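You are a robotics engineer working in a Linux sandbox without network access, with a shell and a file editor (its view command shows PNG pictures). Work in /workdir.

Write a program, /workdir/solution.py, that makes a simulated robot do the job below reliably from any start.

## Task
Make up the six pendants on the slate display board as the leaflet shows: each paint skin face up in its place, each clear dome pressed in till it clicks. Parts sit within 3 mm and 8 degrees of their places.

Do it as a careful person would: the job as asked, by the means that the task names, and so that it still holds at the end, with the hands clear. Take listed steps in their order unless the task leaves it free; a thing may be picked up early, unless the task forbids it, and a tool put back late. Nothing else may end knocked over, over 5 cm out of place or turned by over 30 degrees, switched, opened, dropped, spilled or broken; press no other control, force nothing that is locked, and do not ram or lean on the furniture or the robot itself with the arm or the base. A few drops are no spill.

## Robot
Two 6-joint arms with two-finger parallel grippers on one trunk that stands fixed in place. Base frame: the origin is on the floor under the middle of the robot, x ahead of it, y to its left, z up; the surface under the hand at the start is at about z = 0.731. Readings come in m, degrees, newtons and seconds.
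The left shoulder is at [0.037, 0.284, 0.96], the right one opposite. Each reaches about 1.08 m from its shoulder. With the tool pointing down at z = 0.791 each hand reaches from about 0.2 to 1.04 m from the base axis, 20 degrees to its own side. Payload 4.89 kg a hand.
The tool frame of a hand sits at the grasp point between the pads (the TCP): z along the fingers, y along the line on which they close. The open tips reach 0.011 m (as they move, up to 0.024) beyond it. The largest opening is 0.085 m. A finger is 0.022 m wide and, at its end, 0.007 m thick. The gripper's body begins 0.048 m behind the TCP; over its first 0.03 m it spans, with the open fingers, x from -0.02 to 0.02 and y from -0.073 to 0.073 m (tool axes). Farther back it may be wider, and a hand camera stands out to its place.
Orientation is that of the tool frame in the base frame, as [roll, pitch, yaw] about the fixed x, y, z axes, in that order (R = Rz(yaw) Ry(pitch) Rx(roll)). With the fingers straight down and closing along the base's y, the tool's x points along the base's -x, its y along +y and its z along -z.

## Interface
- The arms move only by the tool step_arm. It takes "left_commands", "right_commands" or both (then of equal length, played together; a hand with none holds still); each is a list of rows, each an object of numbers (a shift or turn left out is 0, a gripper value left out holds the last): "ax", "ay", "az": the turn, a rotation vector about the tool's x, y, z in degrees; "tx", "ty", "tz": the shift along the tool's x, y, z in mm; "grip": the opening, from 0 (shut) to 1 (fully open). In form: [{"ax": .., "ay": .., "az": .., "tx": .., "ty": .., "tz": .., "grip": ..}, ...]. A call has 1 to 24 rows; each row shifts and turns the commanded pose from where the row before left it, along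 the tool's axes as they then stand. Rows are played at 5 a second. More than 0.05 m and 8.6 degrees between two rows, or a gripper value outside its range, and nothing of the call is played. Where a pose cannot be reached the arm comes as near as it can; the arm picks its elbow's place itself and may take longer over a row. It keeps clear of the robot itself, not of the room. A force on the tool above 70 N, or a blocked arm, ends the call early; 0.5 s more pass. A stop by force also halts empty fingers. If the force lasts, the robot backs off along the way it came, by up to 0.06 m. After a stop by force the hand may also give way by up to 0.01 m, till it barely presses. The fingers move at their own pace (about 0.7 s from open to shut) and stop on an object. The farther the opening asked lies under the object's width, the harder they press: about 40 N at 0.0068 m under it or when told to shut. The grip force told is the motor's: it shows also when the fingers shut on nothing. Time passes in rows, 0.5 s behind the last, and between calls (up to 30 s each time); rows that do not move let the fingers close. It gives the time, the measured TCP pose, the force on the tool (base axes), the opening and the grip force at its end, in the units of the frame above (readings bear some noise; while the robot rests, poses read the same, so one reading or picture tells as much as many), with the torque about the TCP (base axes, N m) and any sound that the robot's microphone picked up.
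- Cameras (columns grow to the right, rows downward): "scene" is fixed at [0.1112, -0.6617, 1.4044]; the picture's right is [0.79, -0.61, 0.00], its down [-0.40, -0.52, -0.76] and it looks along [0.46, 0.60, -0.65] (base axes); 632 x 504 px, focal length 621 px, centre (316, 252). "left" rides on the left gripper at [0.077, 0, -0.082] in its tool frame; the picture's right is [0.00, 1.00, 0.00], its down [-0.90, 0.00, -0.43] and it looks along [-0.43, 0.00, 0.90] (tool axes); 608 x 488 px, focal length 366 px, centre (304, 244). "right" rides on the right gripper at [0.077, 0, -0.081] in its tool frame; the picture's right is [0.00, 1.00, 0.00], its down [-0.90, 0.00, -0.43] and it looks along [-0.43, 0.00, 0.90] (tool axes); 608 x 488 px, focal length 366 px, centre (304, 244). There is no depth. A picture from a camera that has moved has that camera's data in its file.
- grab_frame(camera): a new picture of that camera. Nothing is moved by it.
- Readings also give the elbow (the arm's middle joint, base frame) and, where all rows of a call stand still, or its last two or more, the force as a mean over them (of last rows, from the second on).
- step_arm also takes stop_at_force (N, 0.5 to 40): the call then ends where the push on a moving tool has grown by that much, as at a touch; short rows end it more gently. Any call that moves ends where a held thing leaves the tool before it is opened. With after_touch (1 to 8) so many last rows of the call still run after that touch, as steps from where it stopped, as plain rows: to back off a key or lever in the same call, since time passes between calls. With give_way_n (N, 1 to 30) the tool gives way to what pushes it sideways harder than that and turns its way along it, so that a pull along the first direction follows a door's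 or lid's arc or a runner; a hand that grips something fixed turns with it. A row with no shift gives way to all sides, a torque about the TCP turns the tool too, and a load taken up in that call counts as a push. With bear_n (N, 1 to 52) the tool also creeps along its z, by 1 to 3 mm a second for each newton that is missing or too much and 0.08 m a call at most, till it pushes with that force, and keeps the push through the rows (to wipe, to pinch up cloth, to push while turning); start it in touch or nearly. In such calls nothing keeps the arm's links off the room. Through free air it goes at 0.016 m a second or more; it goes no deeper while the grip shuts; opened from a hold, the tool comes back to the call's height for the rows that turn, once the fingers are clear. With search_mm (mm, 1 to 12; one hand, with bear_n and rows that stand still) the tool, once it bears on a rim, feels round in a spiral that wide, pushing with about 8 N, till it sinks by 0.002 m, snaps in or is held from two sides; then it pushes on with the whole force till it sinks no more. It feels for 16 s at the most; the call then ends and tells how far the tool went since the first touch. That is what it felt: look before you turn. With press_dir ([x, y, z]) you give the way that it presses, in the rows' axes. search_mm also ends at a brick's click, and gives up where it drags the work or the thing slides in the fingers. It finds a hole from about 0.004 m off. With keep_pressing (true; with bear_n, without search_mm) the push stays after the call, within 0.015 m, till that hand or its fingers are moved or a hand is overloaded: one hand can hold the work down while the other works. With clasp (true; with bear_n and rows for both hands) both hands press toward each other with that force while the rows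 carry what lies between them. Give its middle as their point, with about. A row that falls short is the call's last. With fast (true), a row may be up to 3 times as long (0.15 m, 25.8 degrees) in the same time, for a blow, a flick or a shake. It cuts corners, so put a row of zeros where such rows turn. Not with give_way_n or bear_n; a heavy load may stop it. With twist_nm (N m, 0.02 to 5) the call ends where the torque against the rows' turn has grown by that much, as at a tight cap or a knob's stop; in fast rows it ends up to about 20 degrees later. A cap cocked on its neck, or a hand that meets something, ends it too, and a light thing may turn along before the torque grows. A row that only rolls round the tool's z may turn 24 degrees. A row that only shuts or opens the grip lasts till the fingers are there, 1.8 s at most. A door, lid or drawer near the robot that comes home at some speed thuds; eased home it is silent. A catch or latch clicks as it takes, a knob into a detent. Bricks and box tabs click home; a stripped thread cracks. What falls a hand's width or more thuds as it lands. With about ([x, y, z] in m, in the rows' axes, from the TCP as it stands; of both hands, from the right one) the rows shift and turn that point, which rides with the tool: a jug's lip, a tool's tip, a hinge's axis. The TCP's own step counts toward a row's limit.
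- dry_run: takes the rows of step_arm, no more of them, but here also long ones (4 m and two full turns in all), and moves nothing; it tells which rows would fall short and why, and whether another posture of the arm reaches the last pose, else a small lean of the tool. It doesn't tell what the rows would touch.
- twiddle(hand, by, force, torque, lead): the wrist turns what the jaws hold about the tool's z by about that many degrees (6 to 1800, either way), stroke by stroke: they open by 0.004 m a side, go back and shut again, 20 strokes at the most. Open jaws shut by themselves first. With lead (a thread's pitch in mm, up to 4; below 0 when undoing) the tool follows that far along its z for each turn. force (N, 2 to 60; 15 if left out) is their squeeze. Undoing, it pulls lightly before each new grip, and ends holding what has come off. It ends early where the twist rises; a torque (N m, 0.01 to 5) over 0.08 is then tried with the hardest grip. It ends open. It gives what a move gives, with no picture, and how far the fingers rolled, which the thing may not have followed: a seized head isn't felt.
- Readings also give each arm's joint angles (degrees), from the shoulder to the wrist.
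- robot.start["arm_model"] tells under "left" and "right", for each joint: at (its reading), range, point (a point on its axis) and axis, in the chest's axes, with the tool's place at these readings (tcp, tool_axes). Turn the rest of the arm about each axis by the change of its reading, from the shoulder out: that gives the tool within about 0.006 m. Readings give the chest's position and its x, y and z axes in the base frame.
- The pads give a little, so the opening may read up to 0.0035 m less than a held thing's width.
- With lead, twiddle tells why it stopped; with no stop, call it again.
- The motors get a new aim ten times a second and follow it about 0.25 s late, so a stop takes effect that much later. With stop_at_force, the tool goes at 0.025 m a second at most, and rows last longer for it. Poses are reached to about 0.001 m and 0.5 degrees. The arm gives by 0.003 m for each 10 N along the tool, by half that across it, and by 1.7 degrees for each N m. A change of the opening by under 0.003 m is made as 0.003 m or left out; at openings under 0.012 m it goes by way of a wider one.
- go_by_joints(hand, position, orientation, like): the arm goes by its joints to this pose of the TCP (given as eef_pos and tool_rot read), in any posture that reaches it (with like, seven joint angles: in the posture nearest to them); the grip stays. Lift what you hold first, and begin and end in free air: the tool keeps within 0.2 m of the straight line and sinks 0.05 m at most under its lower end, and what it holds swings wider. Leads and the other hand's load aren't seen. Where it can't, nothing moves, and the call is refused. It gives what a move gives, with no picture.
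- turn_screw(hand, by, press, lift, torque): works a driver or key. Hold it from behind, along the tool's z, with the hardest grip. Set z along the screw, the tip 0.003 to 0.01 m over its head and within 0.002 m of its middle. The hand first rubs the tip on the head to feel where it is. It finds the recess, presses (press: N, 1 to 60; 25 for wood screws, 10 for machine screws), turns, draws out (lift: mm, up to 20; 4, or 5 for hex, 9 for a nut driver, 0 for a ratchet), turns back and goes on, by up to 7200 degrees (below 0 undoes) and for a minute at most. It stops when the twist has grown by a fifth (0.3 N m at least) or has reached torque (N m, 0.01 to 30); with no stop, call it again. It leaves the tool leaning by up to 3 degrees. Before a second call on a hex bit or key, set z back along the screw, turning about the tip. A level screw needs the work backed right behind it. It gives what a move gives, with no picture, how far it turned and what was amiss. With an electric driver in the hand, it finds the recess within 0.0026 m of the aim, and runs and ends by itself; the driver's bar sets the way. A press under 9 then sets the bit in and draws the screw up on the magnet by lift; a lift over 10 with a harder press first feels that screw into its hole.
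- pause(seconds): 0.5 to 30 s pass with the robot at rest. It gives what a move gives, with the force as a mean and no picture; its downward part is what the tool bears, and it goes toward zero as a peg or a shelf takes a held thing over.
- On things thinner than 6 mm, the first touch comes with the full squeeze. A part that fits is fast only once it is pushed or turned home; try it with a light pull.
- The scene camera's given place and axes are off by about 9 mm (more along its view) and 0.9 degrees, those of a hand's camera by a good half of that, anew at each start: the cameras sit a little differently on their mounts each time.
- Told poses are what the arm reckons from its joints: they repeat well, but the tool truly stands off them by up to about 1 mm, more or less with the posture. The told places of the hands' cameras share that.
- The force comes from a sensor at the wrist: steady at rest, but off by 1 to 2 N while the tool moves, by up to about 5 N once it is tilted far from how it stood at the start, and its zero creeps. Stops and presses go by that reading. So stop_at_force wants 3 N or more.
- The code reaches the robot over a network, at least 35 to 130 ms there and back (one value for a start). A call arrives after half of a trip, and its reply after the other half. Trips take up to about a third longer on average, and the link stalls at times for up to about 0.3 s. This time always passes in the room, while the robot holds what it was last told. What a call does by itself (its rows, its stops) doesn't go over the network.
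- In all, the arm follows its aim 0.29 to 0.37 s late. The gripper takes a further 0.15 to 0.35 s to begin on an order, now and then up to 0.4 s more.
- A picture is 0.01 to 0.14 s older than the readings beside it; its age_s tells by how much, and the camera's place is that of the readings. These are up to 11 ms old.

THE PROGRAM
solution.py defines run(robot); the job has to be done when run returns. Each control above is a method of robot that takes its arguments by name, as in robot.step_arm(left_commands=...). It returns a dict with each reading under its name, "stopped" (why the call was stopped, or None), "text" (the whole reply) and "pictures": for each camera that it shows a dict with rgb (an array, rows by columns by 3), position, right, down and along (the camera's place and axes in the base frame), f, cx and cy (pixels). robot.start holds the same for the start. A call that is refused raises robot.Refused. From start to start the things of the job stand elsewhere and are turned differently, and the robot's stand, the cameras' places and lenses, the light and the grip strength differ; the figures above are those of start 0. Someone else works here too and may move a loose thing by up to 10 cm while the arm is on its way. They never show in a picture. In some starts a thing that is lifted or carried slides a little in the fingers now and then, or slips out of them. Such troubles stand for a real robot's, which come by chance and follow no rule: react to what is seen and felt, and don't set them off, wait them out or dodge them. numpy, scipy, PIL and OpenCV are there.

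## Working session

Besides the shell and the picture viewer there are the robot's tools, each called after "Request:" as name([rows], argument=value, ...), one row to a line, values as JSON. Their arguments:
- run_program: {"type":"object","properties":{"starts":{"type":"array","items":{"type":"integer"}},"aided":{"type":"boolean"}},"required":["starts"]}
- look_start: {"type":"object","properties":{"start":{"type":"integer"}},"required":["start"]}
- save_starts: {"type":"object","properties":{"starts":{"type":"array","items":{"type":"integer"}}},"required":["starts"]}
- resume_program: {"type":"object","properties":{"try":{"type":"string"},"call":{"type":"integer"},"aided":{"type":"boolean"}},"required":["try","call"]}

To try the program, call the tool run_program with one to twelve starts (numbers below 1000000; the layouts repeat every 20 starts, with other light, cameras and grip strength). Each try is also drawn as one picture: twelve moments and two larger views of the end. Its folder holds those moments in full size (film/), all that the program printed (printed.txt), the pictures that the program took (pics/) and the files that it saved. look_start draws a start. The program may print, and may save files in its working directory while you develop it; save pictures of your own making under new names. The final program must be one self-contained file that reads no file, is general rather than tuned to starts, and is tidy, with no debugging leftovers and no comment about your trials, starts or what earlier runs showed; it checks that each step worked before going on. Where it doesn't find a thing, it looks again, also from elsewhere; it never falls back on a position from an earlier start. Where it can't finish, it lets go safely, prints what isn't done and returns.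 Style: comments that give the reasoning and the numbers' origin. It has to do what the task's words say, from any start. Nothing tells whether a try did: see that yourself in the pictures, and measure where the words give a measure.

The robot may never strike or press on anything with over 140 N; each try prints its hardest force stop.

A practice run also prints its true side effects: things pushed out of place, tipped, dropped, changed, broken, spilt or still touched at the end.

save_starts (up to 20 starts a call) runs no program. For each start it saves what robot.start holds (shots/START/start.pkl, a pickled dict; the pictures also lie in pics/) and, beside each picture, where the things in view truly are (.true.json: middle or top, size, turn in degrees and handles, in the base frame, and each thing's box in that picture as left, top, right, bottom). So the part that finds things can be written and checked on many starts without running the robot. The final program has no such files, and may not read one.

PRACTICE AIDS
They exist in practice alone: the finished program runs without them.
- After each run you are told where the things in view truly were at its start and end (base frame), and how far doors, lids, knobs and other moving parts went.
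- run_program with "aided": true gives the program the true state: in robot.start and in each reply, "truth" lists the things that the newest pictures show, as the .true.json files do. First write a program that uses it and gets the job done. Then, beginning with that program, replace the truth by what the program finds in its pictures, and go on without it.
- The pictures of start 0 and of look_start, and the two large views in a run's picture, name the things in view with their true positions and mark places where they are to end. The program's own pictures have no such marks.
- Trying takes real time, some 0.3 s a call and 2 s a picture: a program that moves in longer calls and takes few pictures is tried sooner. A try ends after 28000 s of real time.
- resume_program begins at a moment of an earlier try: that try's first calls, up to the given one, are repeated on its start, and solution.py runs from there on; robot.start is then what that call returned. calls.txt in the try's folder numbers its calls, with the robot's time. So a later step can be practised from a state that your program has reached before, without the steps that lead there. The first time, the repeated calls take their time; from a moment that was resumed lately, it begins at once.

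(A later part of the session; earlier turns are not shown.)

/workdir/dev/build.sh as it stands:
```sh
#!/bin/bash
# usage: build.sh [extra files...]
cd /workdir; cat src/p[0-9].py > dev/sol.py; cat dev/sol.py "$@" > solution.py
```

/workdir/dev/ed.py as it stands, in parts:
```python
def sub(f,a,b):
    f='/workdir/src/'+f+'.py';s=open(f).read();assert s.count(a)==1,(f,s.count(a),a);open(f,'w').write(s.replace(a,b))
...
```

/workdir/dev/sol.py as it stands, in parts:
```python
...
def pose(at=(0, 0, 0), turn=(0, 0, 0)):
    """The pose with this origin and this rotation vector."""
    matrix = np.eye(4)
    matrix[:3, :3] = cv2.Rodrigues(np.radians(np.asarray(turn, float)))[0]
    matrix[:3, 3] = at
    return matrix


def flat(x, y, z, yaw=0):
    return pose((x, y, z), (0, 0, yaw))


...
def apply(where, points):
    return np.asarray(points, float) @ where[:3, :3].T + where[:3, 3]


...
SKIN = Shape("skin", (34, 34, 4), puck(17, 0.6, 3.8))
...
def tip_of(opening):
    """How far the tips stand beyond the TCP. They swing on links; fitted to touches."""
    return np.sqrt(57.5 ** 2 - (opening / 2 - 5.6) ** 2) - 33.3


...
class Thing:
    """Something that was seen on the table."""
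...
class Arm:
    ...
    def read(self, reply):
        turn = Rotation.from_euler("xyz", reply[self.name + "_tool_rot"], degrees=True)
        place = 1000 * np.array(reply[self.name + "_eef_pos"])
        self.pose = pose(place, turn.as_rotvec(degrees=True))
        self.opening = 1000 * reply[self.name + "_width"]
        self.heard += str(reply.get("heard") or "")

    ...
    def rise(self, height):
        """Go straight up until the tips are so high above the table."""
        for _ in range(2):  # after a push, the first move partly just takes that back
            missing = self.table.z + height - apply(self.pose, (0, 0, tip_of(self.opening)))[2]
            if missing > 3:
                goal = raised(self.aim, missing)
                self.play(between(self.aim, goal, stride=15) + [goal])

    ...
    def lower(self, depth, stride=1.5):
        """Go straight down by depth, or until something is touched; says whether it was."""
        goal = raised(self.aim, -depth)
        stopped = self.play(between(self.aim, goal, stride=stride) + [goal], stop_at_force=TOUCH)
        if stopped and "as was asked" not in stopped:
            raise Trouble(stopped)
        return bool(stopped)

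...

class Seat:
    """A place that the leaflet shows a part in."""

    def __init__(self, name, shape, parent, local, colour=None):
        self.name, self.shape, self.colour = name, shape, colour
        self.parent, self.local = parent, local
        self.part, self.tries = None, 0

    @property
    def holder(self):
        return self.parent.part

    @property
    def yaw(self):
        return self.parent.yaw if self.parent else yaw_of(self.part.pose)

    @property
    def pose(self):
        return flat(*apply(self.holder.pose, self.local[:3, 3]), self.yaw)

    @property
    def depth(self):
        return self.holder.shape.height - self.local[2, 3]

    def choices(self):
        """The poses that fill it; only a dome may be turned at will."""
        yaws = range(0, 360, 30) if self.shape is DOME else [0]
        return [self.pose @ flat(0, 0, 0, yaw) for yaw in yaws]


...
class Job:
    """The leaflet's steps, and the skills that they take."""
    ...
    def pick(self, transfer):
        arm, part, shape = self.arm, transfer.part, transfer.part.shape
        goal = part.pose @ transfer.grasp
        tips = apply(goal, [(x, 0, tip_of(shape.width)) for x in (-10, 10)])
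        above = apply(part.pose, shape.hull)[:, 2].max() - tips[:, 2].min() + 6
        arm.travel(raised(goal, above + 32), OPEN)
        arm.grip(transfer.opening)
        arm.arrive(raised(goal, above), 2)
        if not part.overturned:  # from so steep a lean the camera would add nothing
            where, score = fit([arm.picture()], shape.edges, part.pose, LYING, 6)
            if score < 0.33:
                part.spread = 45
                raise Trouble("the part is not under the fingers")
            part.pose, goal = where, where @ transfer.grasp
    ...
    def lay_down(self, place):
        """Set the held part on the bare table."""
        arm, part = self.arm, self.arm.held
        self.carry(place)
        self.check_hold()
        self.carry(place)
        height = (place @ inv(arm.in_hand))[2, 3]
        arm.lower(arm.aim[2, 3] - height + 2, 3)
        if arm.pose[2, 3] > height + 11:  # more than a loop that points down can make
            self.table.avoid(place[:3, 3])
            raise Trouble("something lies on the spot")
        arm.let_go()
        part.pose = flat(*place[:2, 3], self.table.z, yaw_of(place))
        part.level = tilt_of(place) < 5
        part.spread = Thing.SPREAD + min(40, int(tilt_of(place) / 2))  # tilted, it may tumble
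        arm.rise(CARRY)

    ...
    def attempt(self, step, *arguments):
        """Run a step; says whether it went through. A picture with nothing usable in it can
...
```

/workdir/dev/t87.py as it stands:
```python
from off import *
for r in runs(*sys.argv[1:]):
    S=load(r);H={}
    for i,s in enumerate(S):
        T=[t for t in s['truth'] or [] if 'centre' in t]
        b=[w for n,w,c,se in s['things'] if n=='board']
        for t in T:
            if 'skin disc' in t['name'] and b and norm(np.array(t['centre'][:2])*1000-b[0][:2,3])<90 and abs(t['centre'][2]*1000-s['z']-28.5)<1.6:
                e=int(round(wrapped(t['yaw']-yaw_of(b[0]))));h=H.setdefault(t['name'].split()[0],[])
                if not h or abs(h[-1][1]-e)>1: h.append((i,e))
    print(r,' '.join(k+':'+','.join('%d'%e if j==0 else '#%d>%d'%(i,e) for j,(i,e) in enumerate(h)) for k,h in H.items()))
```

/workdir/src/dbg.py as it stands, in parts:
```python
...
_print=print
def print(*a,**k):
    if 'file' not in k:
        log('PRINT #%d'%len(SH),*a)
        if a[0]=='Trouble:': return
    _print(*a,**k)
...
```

Request:
resume_program(try="049_start424", call=57, aided=true)

```text
start 424: the program ran to its end; ended at 146 s after 2 calls; force stops 0; side effects: none; picture: runs/054_start424/film.png
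truly, at the start (base frame, m): slate display board middle [0.581, 0.163, 0.738], turned 13.0 degrees; display strip middle [0.397, 0.345, 0.736], turned -78.0 degrees; display strip middle [0.584, 0.447, 0.736], turned -69.0 degrees; pendant bezel middle [0.504, 0.37, 0.734], turned -43.0 degrees; red paint skin disc middle [0.65, 0.018, 0.75], turned -81.0 degrees; pendant bezel middle [0.534, 0.294, 0.734], turned 87.0 degrees; yellow paint skin disc middle [0.668, -0.105, 0.75], turned -81.0 degrees; pendant bezel middle [0.337, 0.511, 0.734], turned 158.0 degrees; green paint skin disc middle [0.589, 0.008, 0.75], turned -81.0 degrees; pendant bezel middle [0.464, 0.478, 0.734], turned -134.0 degrees; blue paint skin disc middle [0.607, -0.114, 0.75], turned -81.0 degrees; pendant bezel middle [0.346, 0.657, 0.734], turned -50.0 degrees; purple paint skin disc middle [0.598, -0.053, 0.75], turned -81.0 degrees; pendant bezel middle [0.299, 0.352, 0.734], turned -94.0 degrees; pink paint skin disc middle [0.659, -0.044, 0.75], turned -81.0 degrees; clear dome middle [0.689, -0.212, 0.736], turned -62.0 degrees
truly, at the end (base frame, m): slate display board middle [0.52, 0.154, 0.738], turned 12.0 degrees; display strip middle [0.397, 0.345, 0.736], turned -78.0 degrees; display strip middle [0.584, 0.447, 0.736], turned -69.0 degrees; pendant bezel middle [0.504, 0.37, 0.734], turned -43.0 degrees; red paint skin disc middle [0.65, 0.018, 0.75], turned -81.0 degrees; pendant bezel middle [0.534, 0.294, 0.734], turned 87.0 degrees; yellow paint skin disc middle [0.668, -0.105, 0.75], turned -81.0 degrees; green paint skin disc middle [0.589, 0.008, 0.75], turned -81.0 degrees; blue paint skin disc middle [0.607, -0.114, 0.75], turned -81.0 degrees; purple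 paint skin disc middle [0.598, -0.053, 0.75], turned -81.0 degrees; pink paint skin disc middle [0.659, -0.044, 0.75], turned -81.0 degrees; clear dome middle [0.689, -0.212, 0.736], turned -62.0 degrees; clear dome middle [0.395, 0.098, 0.736], turned 158.0 degrees; clear dome middle [0.431, -0.075, 0.742], turned 24.0 degrees; clear dome middle [0.602, -0.219, 0.736], turned -97.0 degrees; clear dome middle [0.382, -0.155, 0.736], turned -24.0 degrees
146.3 [0.6103, 0.17, 0.7805] [0.4212, -0.6725, 1.0585] [0.1, 0.2, 0.8] [0.3, 0.5, 0.3] [([0.52, 0.154, 0.738], 12.0)]
```

```bash
cd /workdir; python - <<'E'
import re
L=[l.split() for l in open('runs/049_start431/calls.txt')]
s=''.join('g' if 'grab' in l[3] else 's' for l in L)
for m in re.finditer(r'(gs{6,8}){3,}',s): print(m.start()+1,m.end(),L[m.start()][1],m.group())
E
grep -n "dome of the green" -B14 -A30 runs/050_start431/log.txt | cut -c1-200 | head -70;  grep -n "dome of the green" -A14 runs/050_start429/log.txt | cut -c1-200
```

```text
372 410 747.5 gssssssssgssssssgssssssgssssssgssssssss
192- 996.6 lower touch True tips 46.5
193-1002.4 read snap None F[-10.7, -7.1, 38.4]
194-1004.1 press True
195-1004.1 find === dome of the yellow pendant try 1 #147 (438.4 -40.9 738.1 y-0.0 t0.1)
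196-1009.3 examine #148 (438.2 -40.9 737.4 y-0.0 t0.0) level True 
197-1009.3 pick right cost 0.1 open 49 tool (438.2 -40.9 763.6 y-78.8 t180.0) -> (518.5 196.0 787.9 y-67.0 t180.0)
198-1023.9 lower touch False tips 11.1
199-1027.6 picked #150 (437.7 -41.2 737.4 y-0.0 t0.4) 0.83 (437.4 -41.2 737.4 y-0.0 t0.5) 0.83 
200-1031.5 hold #151 w34.1 at [-0.13  0.22 26.4 ] d [-0.25  0.47  0.  ] rot [ 1.15  0.89 -0.  ] sc 0.55 0.55
201-1031.5 locate_holder #151 (518.1 196.7 754.3 y-168.3 t0.1) 0.92 TRUE d(0.1 1.0) foot754 y-168 t0
202-1044.1 lower touch False tips 36.3 foot 32.9
203-1054.6 lower touch True tips 46.2
204-1060.4 read snap None F[-8.7, -8.9, 38.2]
205-1062.1 press True
206:1062.1 find === dome of the green pendant try 1 #152 (378.3 -95.1 736.4 y0.0 t0.3)
207-1067.5 examine #153 (378.8 -95.5 737.4 y-0.0 t0.0) level True 
208-1067.5 pick right cost 0.1 open 49 tool (378.8 -95.5 763.6 y-56.3 t180.0) -> (461.1 183.7 787.9 y-44.5 t180.0)
209-1076.6 lower touch False tips 10.8
210-1080.3 picked #155 (378.6 -95.6 737.4 y-0.0 t0.4) 0.91 (378.9 -95.7 737.5 y-0.0 t0.5) 0.92 
211-1084.4 hold #156 w34.4 at [-0.19 -0.38 26.48] d [-0.2  -0.29  0.56] rot [-1.81  1.65  0.02] sc 0.54 0.54
212-1084.4 locate_holder #156 (460.6 184.4 754.3 y-168.3 t0.0) 0.93 TRUE d(-0.4 0.7) foot754 y-168 t0
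213-1091.3 lower touch False tips 37.5 foot 34.1
214-1101.7 lower touch True tips 46.5
215-1105.5 read snap None F[-6.0, -6.0, 25.0]
216-1107.3 press True
217-1107.3 find === dome of the blue pendant try 1 #157 (258.8 -75.8 728.6 y-0.0 t0.3)
218-1112.4 examine #158 (258.3 -74.5 731.4 y0.0 t0.0) level True TRUE d(0.3 0.5) foot731 y-135 t0
219-1112.4 pick right cost 0.1 open 49 tool (258.3 -74.5 757.6 y-56.2 t180.0) -> (557.3 286.5 787.9 y-44.5 t180.0)
220-1126.7 lower touch False tips 5.4
221-1130.5 picked #160 (258.1 -75.0 731.4 y0.0 t0.3) 0.73 (258.6 -74.9 731.4 y-0.0 t0.5) 0.70 TRUE d(-0.4 0.1) foot731 y-135 t0
222-1135.9 hold #161 w34.1 at [-0.28 -0.07 26.43] d [ 0.04 -0.24  0.  ] rot [0.49 1.06 0.  ] sc 0.61 0.61
223-1135.9 locate_holder #161 (557.0 286.6 754.3 y-168.3 t0.1) 0.96 TRUE d(-0.1 0.9) foot754 y-169 t0
224-1142.8 lower touch False tips 37.0 foot 33.6
225-1153.3 lower touch True tips 46.3
226-1159.1 read snap None F[-6.5, -6.7, 38.8]
227-1162.0 press True
228-1162.0 find === dome of the purple pendant try 1 #162 (354.0 -262.1 735.0 y0.0 t0.3)
229-1168.3 examine #163 (352.0 -262.8 731.4 y0.0 t0.0) level True 
230-1168.3 pick right cost 0.1 open 49 tool (352.0 -262.8 757.6 y-33.7 t180.0) -> (499.8 274.5 787.9 y-22.0 t180.0)
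231-1177.8 lower touch False tips 4.7
232-1181.5 picked #165 (351.9 -263.1 731.4 y-0.0 t0.3) 0.89 (351.7 -263.3 731.4 y-0.0 t0.5) 0.91 
233-1187.6 hold #166 w34.4 at [-0.52  0.02 26.  ] d [-0.13  0.2   0.  ] rot [-0.06  0.44 -0.  ] sc 0.60 0.60
234-1187.6 locate_holder #166 (500.4 274.6 754.3 y-168.3 t0.0) 0.94 TRUE d(-0.6 0.9) foot754 y-168 t0
235-1194.5 lower touch False tips 35.9 foot 32.9
236-1204.9 lower touch True tips 46.3
174: 866.9 find === dome of the green pendant try 1 #131 (399.7 20.4 737.5 y0.0 t0.2)
175- 871.5 examine #132 (399.6 20.3 736.0 y0.0 t0.0) level True 
176- 871.5 pick left cost 0.0 open 49 tool (399.6 20.3 762.2 y33.8 t180.0) -> (658.2 74.2 792.5 y35.6 t180.0)
177- 884.4 lower touch False tips 5.2
178- 888.6 picked #134 (400.0 20.5 735.9 y0.0 t0.3) 0.63 (400.1 20.3 735.9 y0.0 t0.5) 0.78 TRUE d(0.1 0.3) foot736 y18 t0
179- 892.8 hold #135 w34.4 at [-0.38 -0.38 26.67] d [ 0.03 -0.    0.16] rot [ 0.21  1.18 -0.  ] sc 0.67 0.67
180- 892.8 locate_holder #135 (658.5 73.8 758.9 y-88.2 t0.3) 0.86 TRUE d(-0.7 -0.1) foot759 y-89 t0
181- 901.6 lower touch False tips 36.8 foot 33.2
182- 912.0 lower touch True tips 45.8
183- 917.7 read snap None F[-5.3, 2.2, 36.9]
184- 919.5 press True
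185- 919.5 find === dome of the blue pendant try 1 #136 (383.1 -87.0 736.3 y0.0 t0.0)
186- 924.2 examine #137 (382.9 -86.8 736.0 y0.0 t0.0) level True 
187- 924.2 pick left cost 0.0 open 49 tool (382.9 -86.8 762.2 y33.8 t180.0) -> (575.3 187.1 792.5 y35.6 t180.0)
188- 936.0 lower touch False tips 5.2
```

```bash
cd /workdir; sed -n 360,416p runs/049_start431/calls.txt | tr '\n' ';'; cat > solution.py <<'E'
def run(robot):
    s = robot.start
    print(s["text"])
    for c in ("left", "right", "scene"):
        r = robot.grab_frame(camera=c)
    print([(t["name"], t["centre"], t["yaw"], t["tilt"]) for t in r["truth"] if "skin" in t["name"] and "centre" in t])
E
```

```text
360 723.6 s step_arm;361 725.4 s step_arm;362 725.4 s grab_frame;363 727.0 s step_arm;364 730.1 s step_arm;365 731.6 s step_arm;366 737.2 s step_arm;367 741.8 s step_arm;368 741.8 s grab_frame;369 744.0 s step_arm;370 744.0 s grab_frame;371 747.4 s step_arm;372 747.5 s grab_frame;373 779.2 s step_arm;374 781.1 s step_arm;375 783.2 s step_arm;376 786.0 s step_arm;377 787.9 s step_arm;378 789.6 s step_arm;379 794.4 s step_arm;380 795.5 s step_arm;381 795.6 s grab_frame;382 796.7 s step_arm;383 797.9 s step_arm;384 802.3 s step_arm;385 804.1 s step_arm;386 805.8 s step_arm;387 806.9 s step_arm;388 806.9 s grab_frame;389 808.1 s step_arm;390 809.2 s step_arm;391 813.7 s step_arm;392 815.5 s step_arm;393 817.1 s step_arm;394 818.2 s step_arm;395 818.3 s grab_frame;396 819.5 s step_arm;397 820.6 s step_arm;398 825.1 s step_arm;399 826.9 s step_arm;400 828.6 s step_arm;401 829.7 s step_arm;402 829.8 s grab_frame;403 831.0 s step_arm;404 832.1 s step_arm;405 836.5 s step_arm;406 838.2 s step_arm;407 842.9 s step_arm;408 844.7 s step_arm;409 846.4 s step_arm;410 848.8 s step_arm;411 848.8 s grab_frame;412 853.4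 s step_arm;413 853.5 s grab_frame;414 855.6 s step_arm;415 855.7 s grab_frame;416 859.3 s step_arm;
```

Request:
resume_program(try="049_start431", call=384, aided=true)

```text
start 431: the program ran to its end; ended at 803 s after 3 calls; force stops 0; side effects: pend yellow is still touched; picture: runs/055_start431/film.png
truly, at the start (base frame, m): slate display board middle [0.51, 0.23, 0.74], turned 12.0 degrees; display strip middle [0.319, 0.121, 0.738], turned -102.0 degrees; display strip middle [0.761, 0.462, 0.738], turned -4.0 degrees; pendant bezel middle [0.305, 0.431, 0.737], turned -33.0 degrees; red paint skin disc middle [0.604, -0.051, 0.752], turned -87.0 degrees; pendant bezel middle [0.551, 0.42, 0.737], turned 34.0 degrees; yellow paint skin disc middle [0.611, -0.175, 0.752], turned -87.0 degrees; pendant bezel middle [0.337, 0.305, 0.737], turned 61.0 degrees; green paint skin disc middle [0.543, -0.054, 0.752], turned -87.0 degrees; pendant bezel middle [0.431, 0.468, 0.737], turned 38.0 degrees; blue paint skin disc middle [0.55, -0.178, 0.752], turned -87.0 degrees; pendant bezel middle [0.429, 0.375, 0.737], turned 163.0 degrees; purple paint skin disc middle [0.546, -0.116, 0.752], turned -87.0 degrees; pendant bezel middle [0.346, 0.526, 0.737], turned -146.0 degrees; pink paint skin disc middle [0.608, -0.113, 0.752], turned -87.0 degrees; clear dome middle [0.258, -0.075, 0.739], turned -135.0 degrees
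truly, at the end (base frame, m): slate display board middle [0.51, 0.23, 0.74], turned 12.0 degrees; display strip middle [0.518, 0.191, 0.751], turned -169.0 degrees; display strip middle [0.502, 0.27, 0.751], turned -168.0 degrees; pendant bezel middle [0.502, 0.269, 0.76], turned -167.0 degrees; pendant bezel middle [0.576, 0.201, 0.76], turned -168.0 degrees; yellow paint skin disc middle [0.424, 0.444, 0.747], turned 29.0 degrees; pendant bezel middle [0.519, 0.19, 0.76], turned -168.0 degrees; pendant bezel middle [0.462, 0.179, 0.76], turned -169.0 degrees; pendant bezel middle [0.445, 0.257, 0.76], turned -168.0 degrees; clear dome middle [0.438, -0.042, 0.745], turned 47.0 degrees; pendant leaflet middle [0.764, 0.124, 0.864], turned -84.0 degrees
time: 802.3
left_eef_pos: [0.4203, 0.6729, 1.0611]
left_tool_rot: [179.8, 0.0, -144.9]
left_ft_force: [-0.6, -0.2, 0.1]
left_torque: [0.03, -0.06, -0.02]
left_width: 0.0397
left_grasp_force: 0.1
left_joint angles: [-52.7, -8.8, 0.0, 110.1, 101.3, 90.2, -17.6]
left_elbow: [0.0261, 0.3637, 1.3798]
right_eef_pos: [0.4344, 0.425, 0.7561]
right_tool_rot: [178.2, -45.4, 121.2]
right_ft_force: [1.2, -1.1, 0.6]
right_torque: [0.12, 0.19, 0.12]
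right_width: 0.0341
right_grasp_force: 18.3
right_joint angles: [47.3, 69.3, 0.0, 54.1, 141.4, 47.6, 113.9]
right_elbow: [0.324, -0.1229, 1.111]
right joints allow a turn about the tool's z of: [60.0, -290.0]
chest position: [0.0001, 0.0001, 0.9601]
chest axes: [[1.0, 0.0, 0.0], [0.0, 1.0, 0.0], [0.0, 0.0, 1.0]]
stopped in row 19 (right hand): the force on the tool changed by as much as was asked; the commanded pose now lies on the row's line, as far along as the tool got
[('yellow paint skin disc', [0.424, 0.444, 0.747], 29.0, 5)]
```

```bash
cd /workdir; dev/build.sh; cmp solution.py bak/solution_049.py && echo restored; cat dev/ed.py; ls src; grep -h "straighten yaw" runs/04[3-7]_*/log.txt runs/050_*/log.txt | awk '{v=$NF<0?-$NF:$NF; h[int(v)]++} END{for(k=0;k<9;k++) print k, h[k]+0}'; cd dev; python t87.py 047
```

```text
restored
def sub(f,a,b):
    f='/workdir/src/'+f+'.py';s=open(f).read();assert s.count(a)==1,(f,s.count(a),a);open(f,'w').write(s.replace(a,b))
def cut(f,a,b,new=''):
    f='/workdir/src/'+f+'.py';s=open(f).read();assert s.count(a)==1,(f,s.count(a),a);i=s.index(a);j=s.index(b,i);open(f,'w').write(s[:i]+new+s[j:])
dbg.py
dbg_survey.py
p1.py
p2.py
p3.py
p4.py
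p5.py
x_blind.py
x_drop.py
x_dry.py
x_edge.py
x_flip.py
x_lean.py
x_pairs.py
x_probe.py
x_res.py
x_spin.py
x_when.py
0 86
1 20
2 2
3 0
4 0
5 0
6 0
7 0
8 0Traceback (most recent call last):
  File "/workdir/dev/t87.py", line 3, in <module>
    S=load(r);H={}
  File "/workdir/dev/off.py", line 31, in load
    with open('/workdir/runs/%s/shots.pkl'%run,'rb') as f:
         ~~~~^^^^^^^^^^^^^^^^^^^^^^^^^^^^^^^^^^^^^^^
FileNotFoundError: [Errno 2] No such file or directory: '/workdir/runs/047_start361/shots.pkl'
```

```bash
cd /workdir/dev; python - <<'E'
from ed import *
sub('p5','''        height = (place @ inv(arm.in_hand))[2, 3]
        arm.lower(arm.aim[2, 3] - height + 2, 3)
''','''        # A hand that has swung over to turn the part lands on a corner of its fingers first.
        goal = place @ inv(arm.in_hand)
        height = goal[2, 3] + max(0, self.table.z - lowest_tip(goal, part.shape))
        arm.lower(arm.aim[2, 3] - height + 2, 3)
''')
sub('p5','''        tips = apply(goal, [(x, 0, tip_of(shape.width)) for x in (-10, 10)])
        above = apply(part.pose, shape.hull)[:, 2].max() - tips[:, 2].min() + 6
''','''        above = apply(part.pose, shape.hull)[:, 2].max() - lowest_tip(goal, shape) + 6
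''')
sub('p5','''class Seat:
    """A place that''','''def lowest_tip(tool, shape):
    """Height of the fingers' lowest corner when they hold this shape."""
    return apply(tool, [(x, 0, tip_of(shape.width)) for x in (-10, 10)])[:, 2].min()


class Seat:
    """A place that''')
E
cat > ../src/x_lay.py <<'E'

def run(robot):
    job=Job(robot);t=job.table;t.z=731.;t.surveyed=True
    arm=job.arm=job.arm.other;arm.calibrated=True
    def truth():
        for c in ('right','scene'):
            for x in robot.grab_frame(camera=c)['truth']:
                if 'yellow' in x['name'] and 'centre' in x: return x
    x=truth();_print(x['centre'],x['yaw'],x['tilt'])
    part=Thing(SKIN,flat(*(np.array(x['centre'])*1000-(0,0,2)),x['yaw']),'yellow')
    arm.held=part;arm.in_hand=job.first_hold=inv(arm.pose)@part.pose
    _print('ok',job.attempt(job.lay_down,flat(*part.pose[:2,3],t.z,x['yaw'])))
    arm.rise(120);x=truth();_print(x['centre'],x['yaw'],x['tilt']);_print(open('log.txt').read())
E
cd ..; dev/build.sh src/dbg.py src/x_lay.py
```

```text
(no output)
```

Request:
resume_program(try="049_start431", call=380, aided=true)

```text
start 431: the program crashed; ended at 796 s after 0 calls; force stops 0; side effects: pend yellow is still touched; picture: runs/056_start431/film.png
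truly, at the start (base frame, m): slate display board middle [0.51, 0.23, 0.74], turned 12.0 degrees; display strip middle [0.319, 0.121, 0.738], turned -102.0 degrees; display strip middle [0.761, 0.462, 0.738], turned -4.0 degrees; pendant bezel middle [0.305, 0.431, 0.737], turned -33.0 degrees; red paint skin disc middle [0.604, -0.051, 0.752], turned -87.0 degrees; pendant bezel middle [0.551, 0.42, 0.737], turned 34.0 degrees; yellow paint skin disc middle [0.611, -0.175, 0.752], turned -87.0 degrees; pendant bezel middle [0.337, 0.305, 0.737], turned 61.0 degrees; green paint skin disc middle [0.543, -0.054, 0.752], turned -87.0 degrees; pendant bezel middle [0.431, 0.468, 0.737], turned 38.0 degrees; blue paint skin disc middle [0.55, -0.178, 0.752], turned -87.0 degrees; pendant bezel middle [0.429, 0.375, 0.737], turned 163.0 degrees; purple paint skin disc middle [0.546, -0.116, 0.752], turned -87.0 degrees; pendant bezel middle [0.346, 0.526, 0.737], turned -146.0 degrees; pink paint skin disc middle [0.608, -0.113, 0.752], turned -87.0 degrees; clear dome middle [0.258, -0.075, 0.739], turned -135.0 degrees
truly, at the end (base frame, m): slate display board middle [0.51, 0.23, 0.74], turned 12.0 degrees; display strip middle [0.518, 0.191, 0.751], turned -169.0 degrees; display strip middle [0.502, 0.27, 0.751], turned -168.0 degrees; pendant bezel middle [0.502, 0.269, 0.76], turned -167.0 degrees; red paint skin disc middle [0.575, 0.206, 0.759], turned -168.0 degrees; pendant bezel middle [0.576, 0.201, 0.76], turned -168.0 degrees; yellow paint skin disc middle [0.426, 0.446, 0.796], turned 29.0 degrees; pendant bezel middle [0.519, 0.19, 0.76], turned -168.0 degrees; green paint skin disc middle [0.543, -0.054, 0.752], turned -87.0 degrees; pendant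 bezel middle [0.462, 0.179, 0.76], turned -169.0 degrees; pendant bezel middle [0.559, 0.281, 0.76], turned -168.0 degrees; pendant bezel middle [0.445, 0.257, 0.76], turned -168.0 degrees; clear dome middle [0.438, -0.042, 0.745], turned 47.0 degrees; clear dome middle [0.555, 0.041, 0.739], turned 62.0 degrees; pendant leaflet middle [0.764, 0.124, 0.864], turned -84.0 degrees
Traceback (most recent call last):
  File "solution.py", line 2179, in run
    job=Job(robot);t=job.table;t.z=731.;t.surveyed=True
  File "solution.py", line 1527, in __init__
    self.arm, other = Arm(robot, "left", self.table), Arm(robot, "right", self.table)
                      ~~~^^^^^^^^^^^^^^^^^^^^^^^^^^^
  File "solution.py", line 1086, in __init__
    self.mount = inv(self.pose) @ View(robot.start["pictures"][name], self).told
                                       ~~~~~~~~~~~~~~~~~~~~~~~^^^^^^
KeyError: 'left'
```

```bash
cd /workdir; dev/build.sh; (cd dev; python lint.py); awk 'length>100' solution.py | wc -l; diff bak/solution_049.py solution.py; grep -nE "open\(|pickle|truth|imwrite|import os|start[0-9]" solution.py; cp solution.py bak/solution_final.py
```

```text
undefined set() unused set()
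0
1405a1406,1410
> def lowest_tip(tool, shape):
>     """Height of the fingers' lowest corner when they hold this shape."""
>     return apply(tool, [(x, 0, tip_of(shape.width)) for x in (-10, 10)])[:, 2].min()
> 
> 
1761,1762c1766
<         tips = apply(goal, [(x, 0, tip_of(shape.width)) for x in (-10, 10)])
<         above = apply(part.pose, shape.hull)[:, 2].max() - tips[:, 2].min() + 6
---
>         above = apply(part.pose, shape.hull)[:, 2].max() - lowest_tip(goal, shape) + 6
1824c1828,1830
<         height = (place @ inv(arm.in_hand))[2, 3]
---
>         # A hand that has swung over to turn the part lands on a corner of its fingers first.
>         goal = place @ inv(arm.in_hand)
>         height = goal[2, 3] + max(0, self.table.z - lowest_tip(goal, part.shape))
```

```bash
cd /workdir; sed -i "s|^    job=Job(robot);t=job.table|    robot.start['pictures']={c:robot.grab_frame(camera=c)['pictures'][c] for c in ('left','right')}\n&|" src/x_lay.py; dev/build.sh src/dbg.py src/x_lay.py; tail -14 solution.py | head -4
```

```text
def run(robot):
    robot.start['pictures']={c:robot.grab_frame(camera=c)['pictures'][c] for c in ('left','right')}
    job=Job(robot);t=job.table;t.z=731.;t.surveyed=True
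```

Request:
resume_program(try="049_start431", call=380, aided=true)

```text
start 431: the program ran to its end; ended at 810 s after 13 calls; force stops 0; side effects: none; picture: runs/057_start431/film.png
truly, at the start (base frame, m): slate display board middle [0.51, 0.23, 0.74], turned 12.0 degrees; display strip middle [0.319, 0.121, 0.738], turned -102.0 degrees; display strip middle [0.761, 0.462, 0.738], turned -4.0 degrees; pendant bezel middle [0.305, 0.431, 0.737], turned -33.0 degrees; red paint skin disc middle [0.604, -0.051, 0.752], turned -87.0 degrees; pendant bezel middle [0.551, 0.42, 0.737], turned 34.0 degrees; yellow paint skin disc middle [0.611, -0.175, 0.752], turned -87.0 degrees; pendant bezel middle [0.337, 0.305, 0.737], turned 61.0 degrees; green paint skin disc middle [0.543, -0.054, 0.752], turned -87.0 degrees; pendant bezel middle [0.431, 0.468, 0.737], turned 38.0 degrees; blue paint skin disc middle [0.55, -0.178, 0.752], turned -87.0 degrees; pendant bezel middle [0.429, 0.375, 0.737], turned 163.0 degrees; purple paint skin disc middle [0.546, -0.116, 0.752], turned -87.0 degrees; pendant bezel middle [0.346, 0.526, 0.737], turned -146.0 degrees; pink paint skin disc middle [0.608, -0.113, 0.752], turned -87.0 degrees; clear dome middle [0.258, -0.075, 0.739], turned -135.0 degrees
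truly, at the end (base frame, m): slate display board middle [0.51, 0.23, 0.74], turned 12.0 degrees; display strip middle [0.518, 0.191, 0.751], turned -169.0 degrees; display strip middle [0.502, 0.27, 0.751], turned -168.0 degrees; pendant bezel middle [0.502, 0.269, 0.76], turned -167.0 degrees; red paint skin disc middle [0.575, 0.206, 0.759], turned -168.0 degrees; pendant bezel middle [0.576, 0.201, 0.76], turned -168.0 degrees; yellow paint skin disc middle [0.426, 0.445, 0.733], turned 29.0 degrees; pendant bezel middle [0.519, 0.19, 0.76], turned -168.0 degrees; pendant bezel middle [0.462, 0.179, 0.76], turned -169.0 degrees; pendant bezel middle [0.445, 0.257, 0.76], turned -168.0 degrees; clear dome middle [0.438, -0.042, 0.745], turned 47.0 degrees; clear dome middle [0.555, 0.041, 0.739], turned 62.0 degrees; pendant leaflet middle [0.764, 0.124, 0.864], turned -84.0 degrees
[0.426, 0.446, 0.796] 29.0 5
ok True
[0.426, 0.445, 0.733] 29.0 0
 798.0 hold #0 w34.1 at [ 6.73  1.55 23.53] d [0.12 0.63 0.46] rot [ 4.25 -3.48  4.27] sc 0.49 0.49
 804.6 lower touch True tips 11.0 foot 15.8
 808.0 lay_down LAID (426.0 446.0 731.0 y29.0 t0.0)
```

```bash
cd /workdir; dev/build.sh; cmp solution.py bak/solution_final.py && echo clean
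```

```text
clean
```

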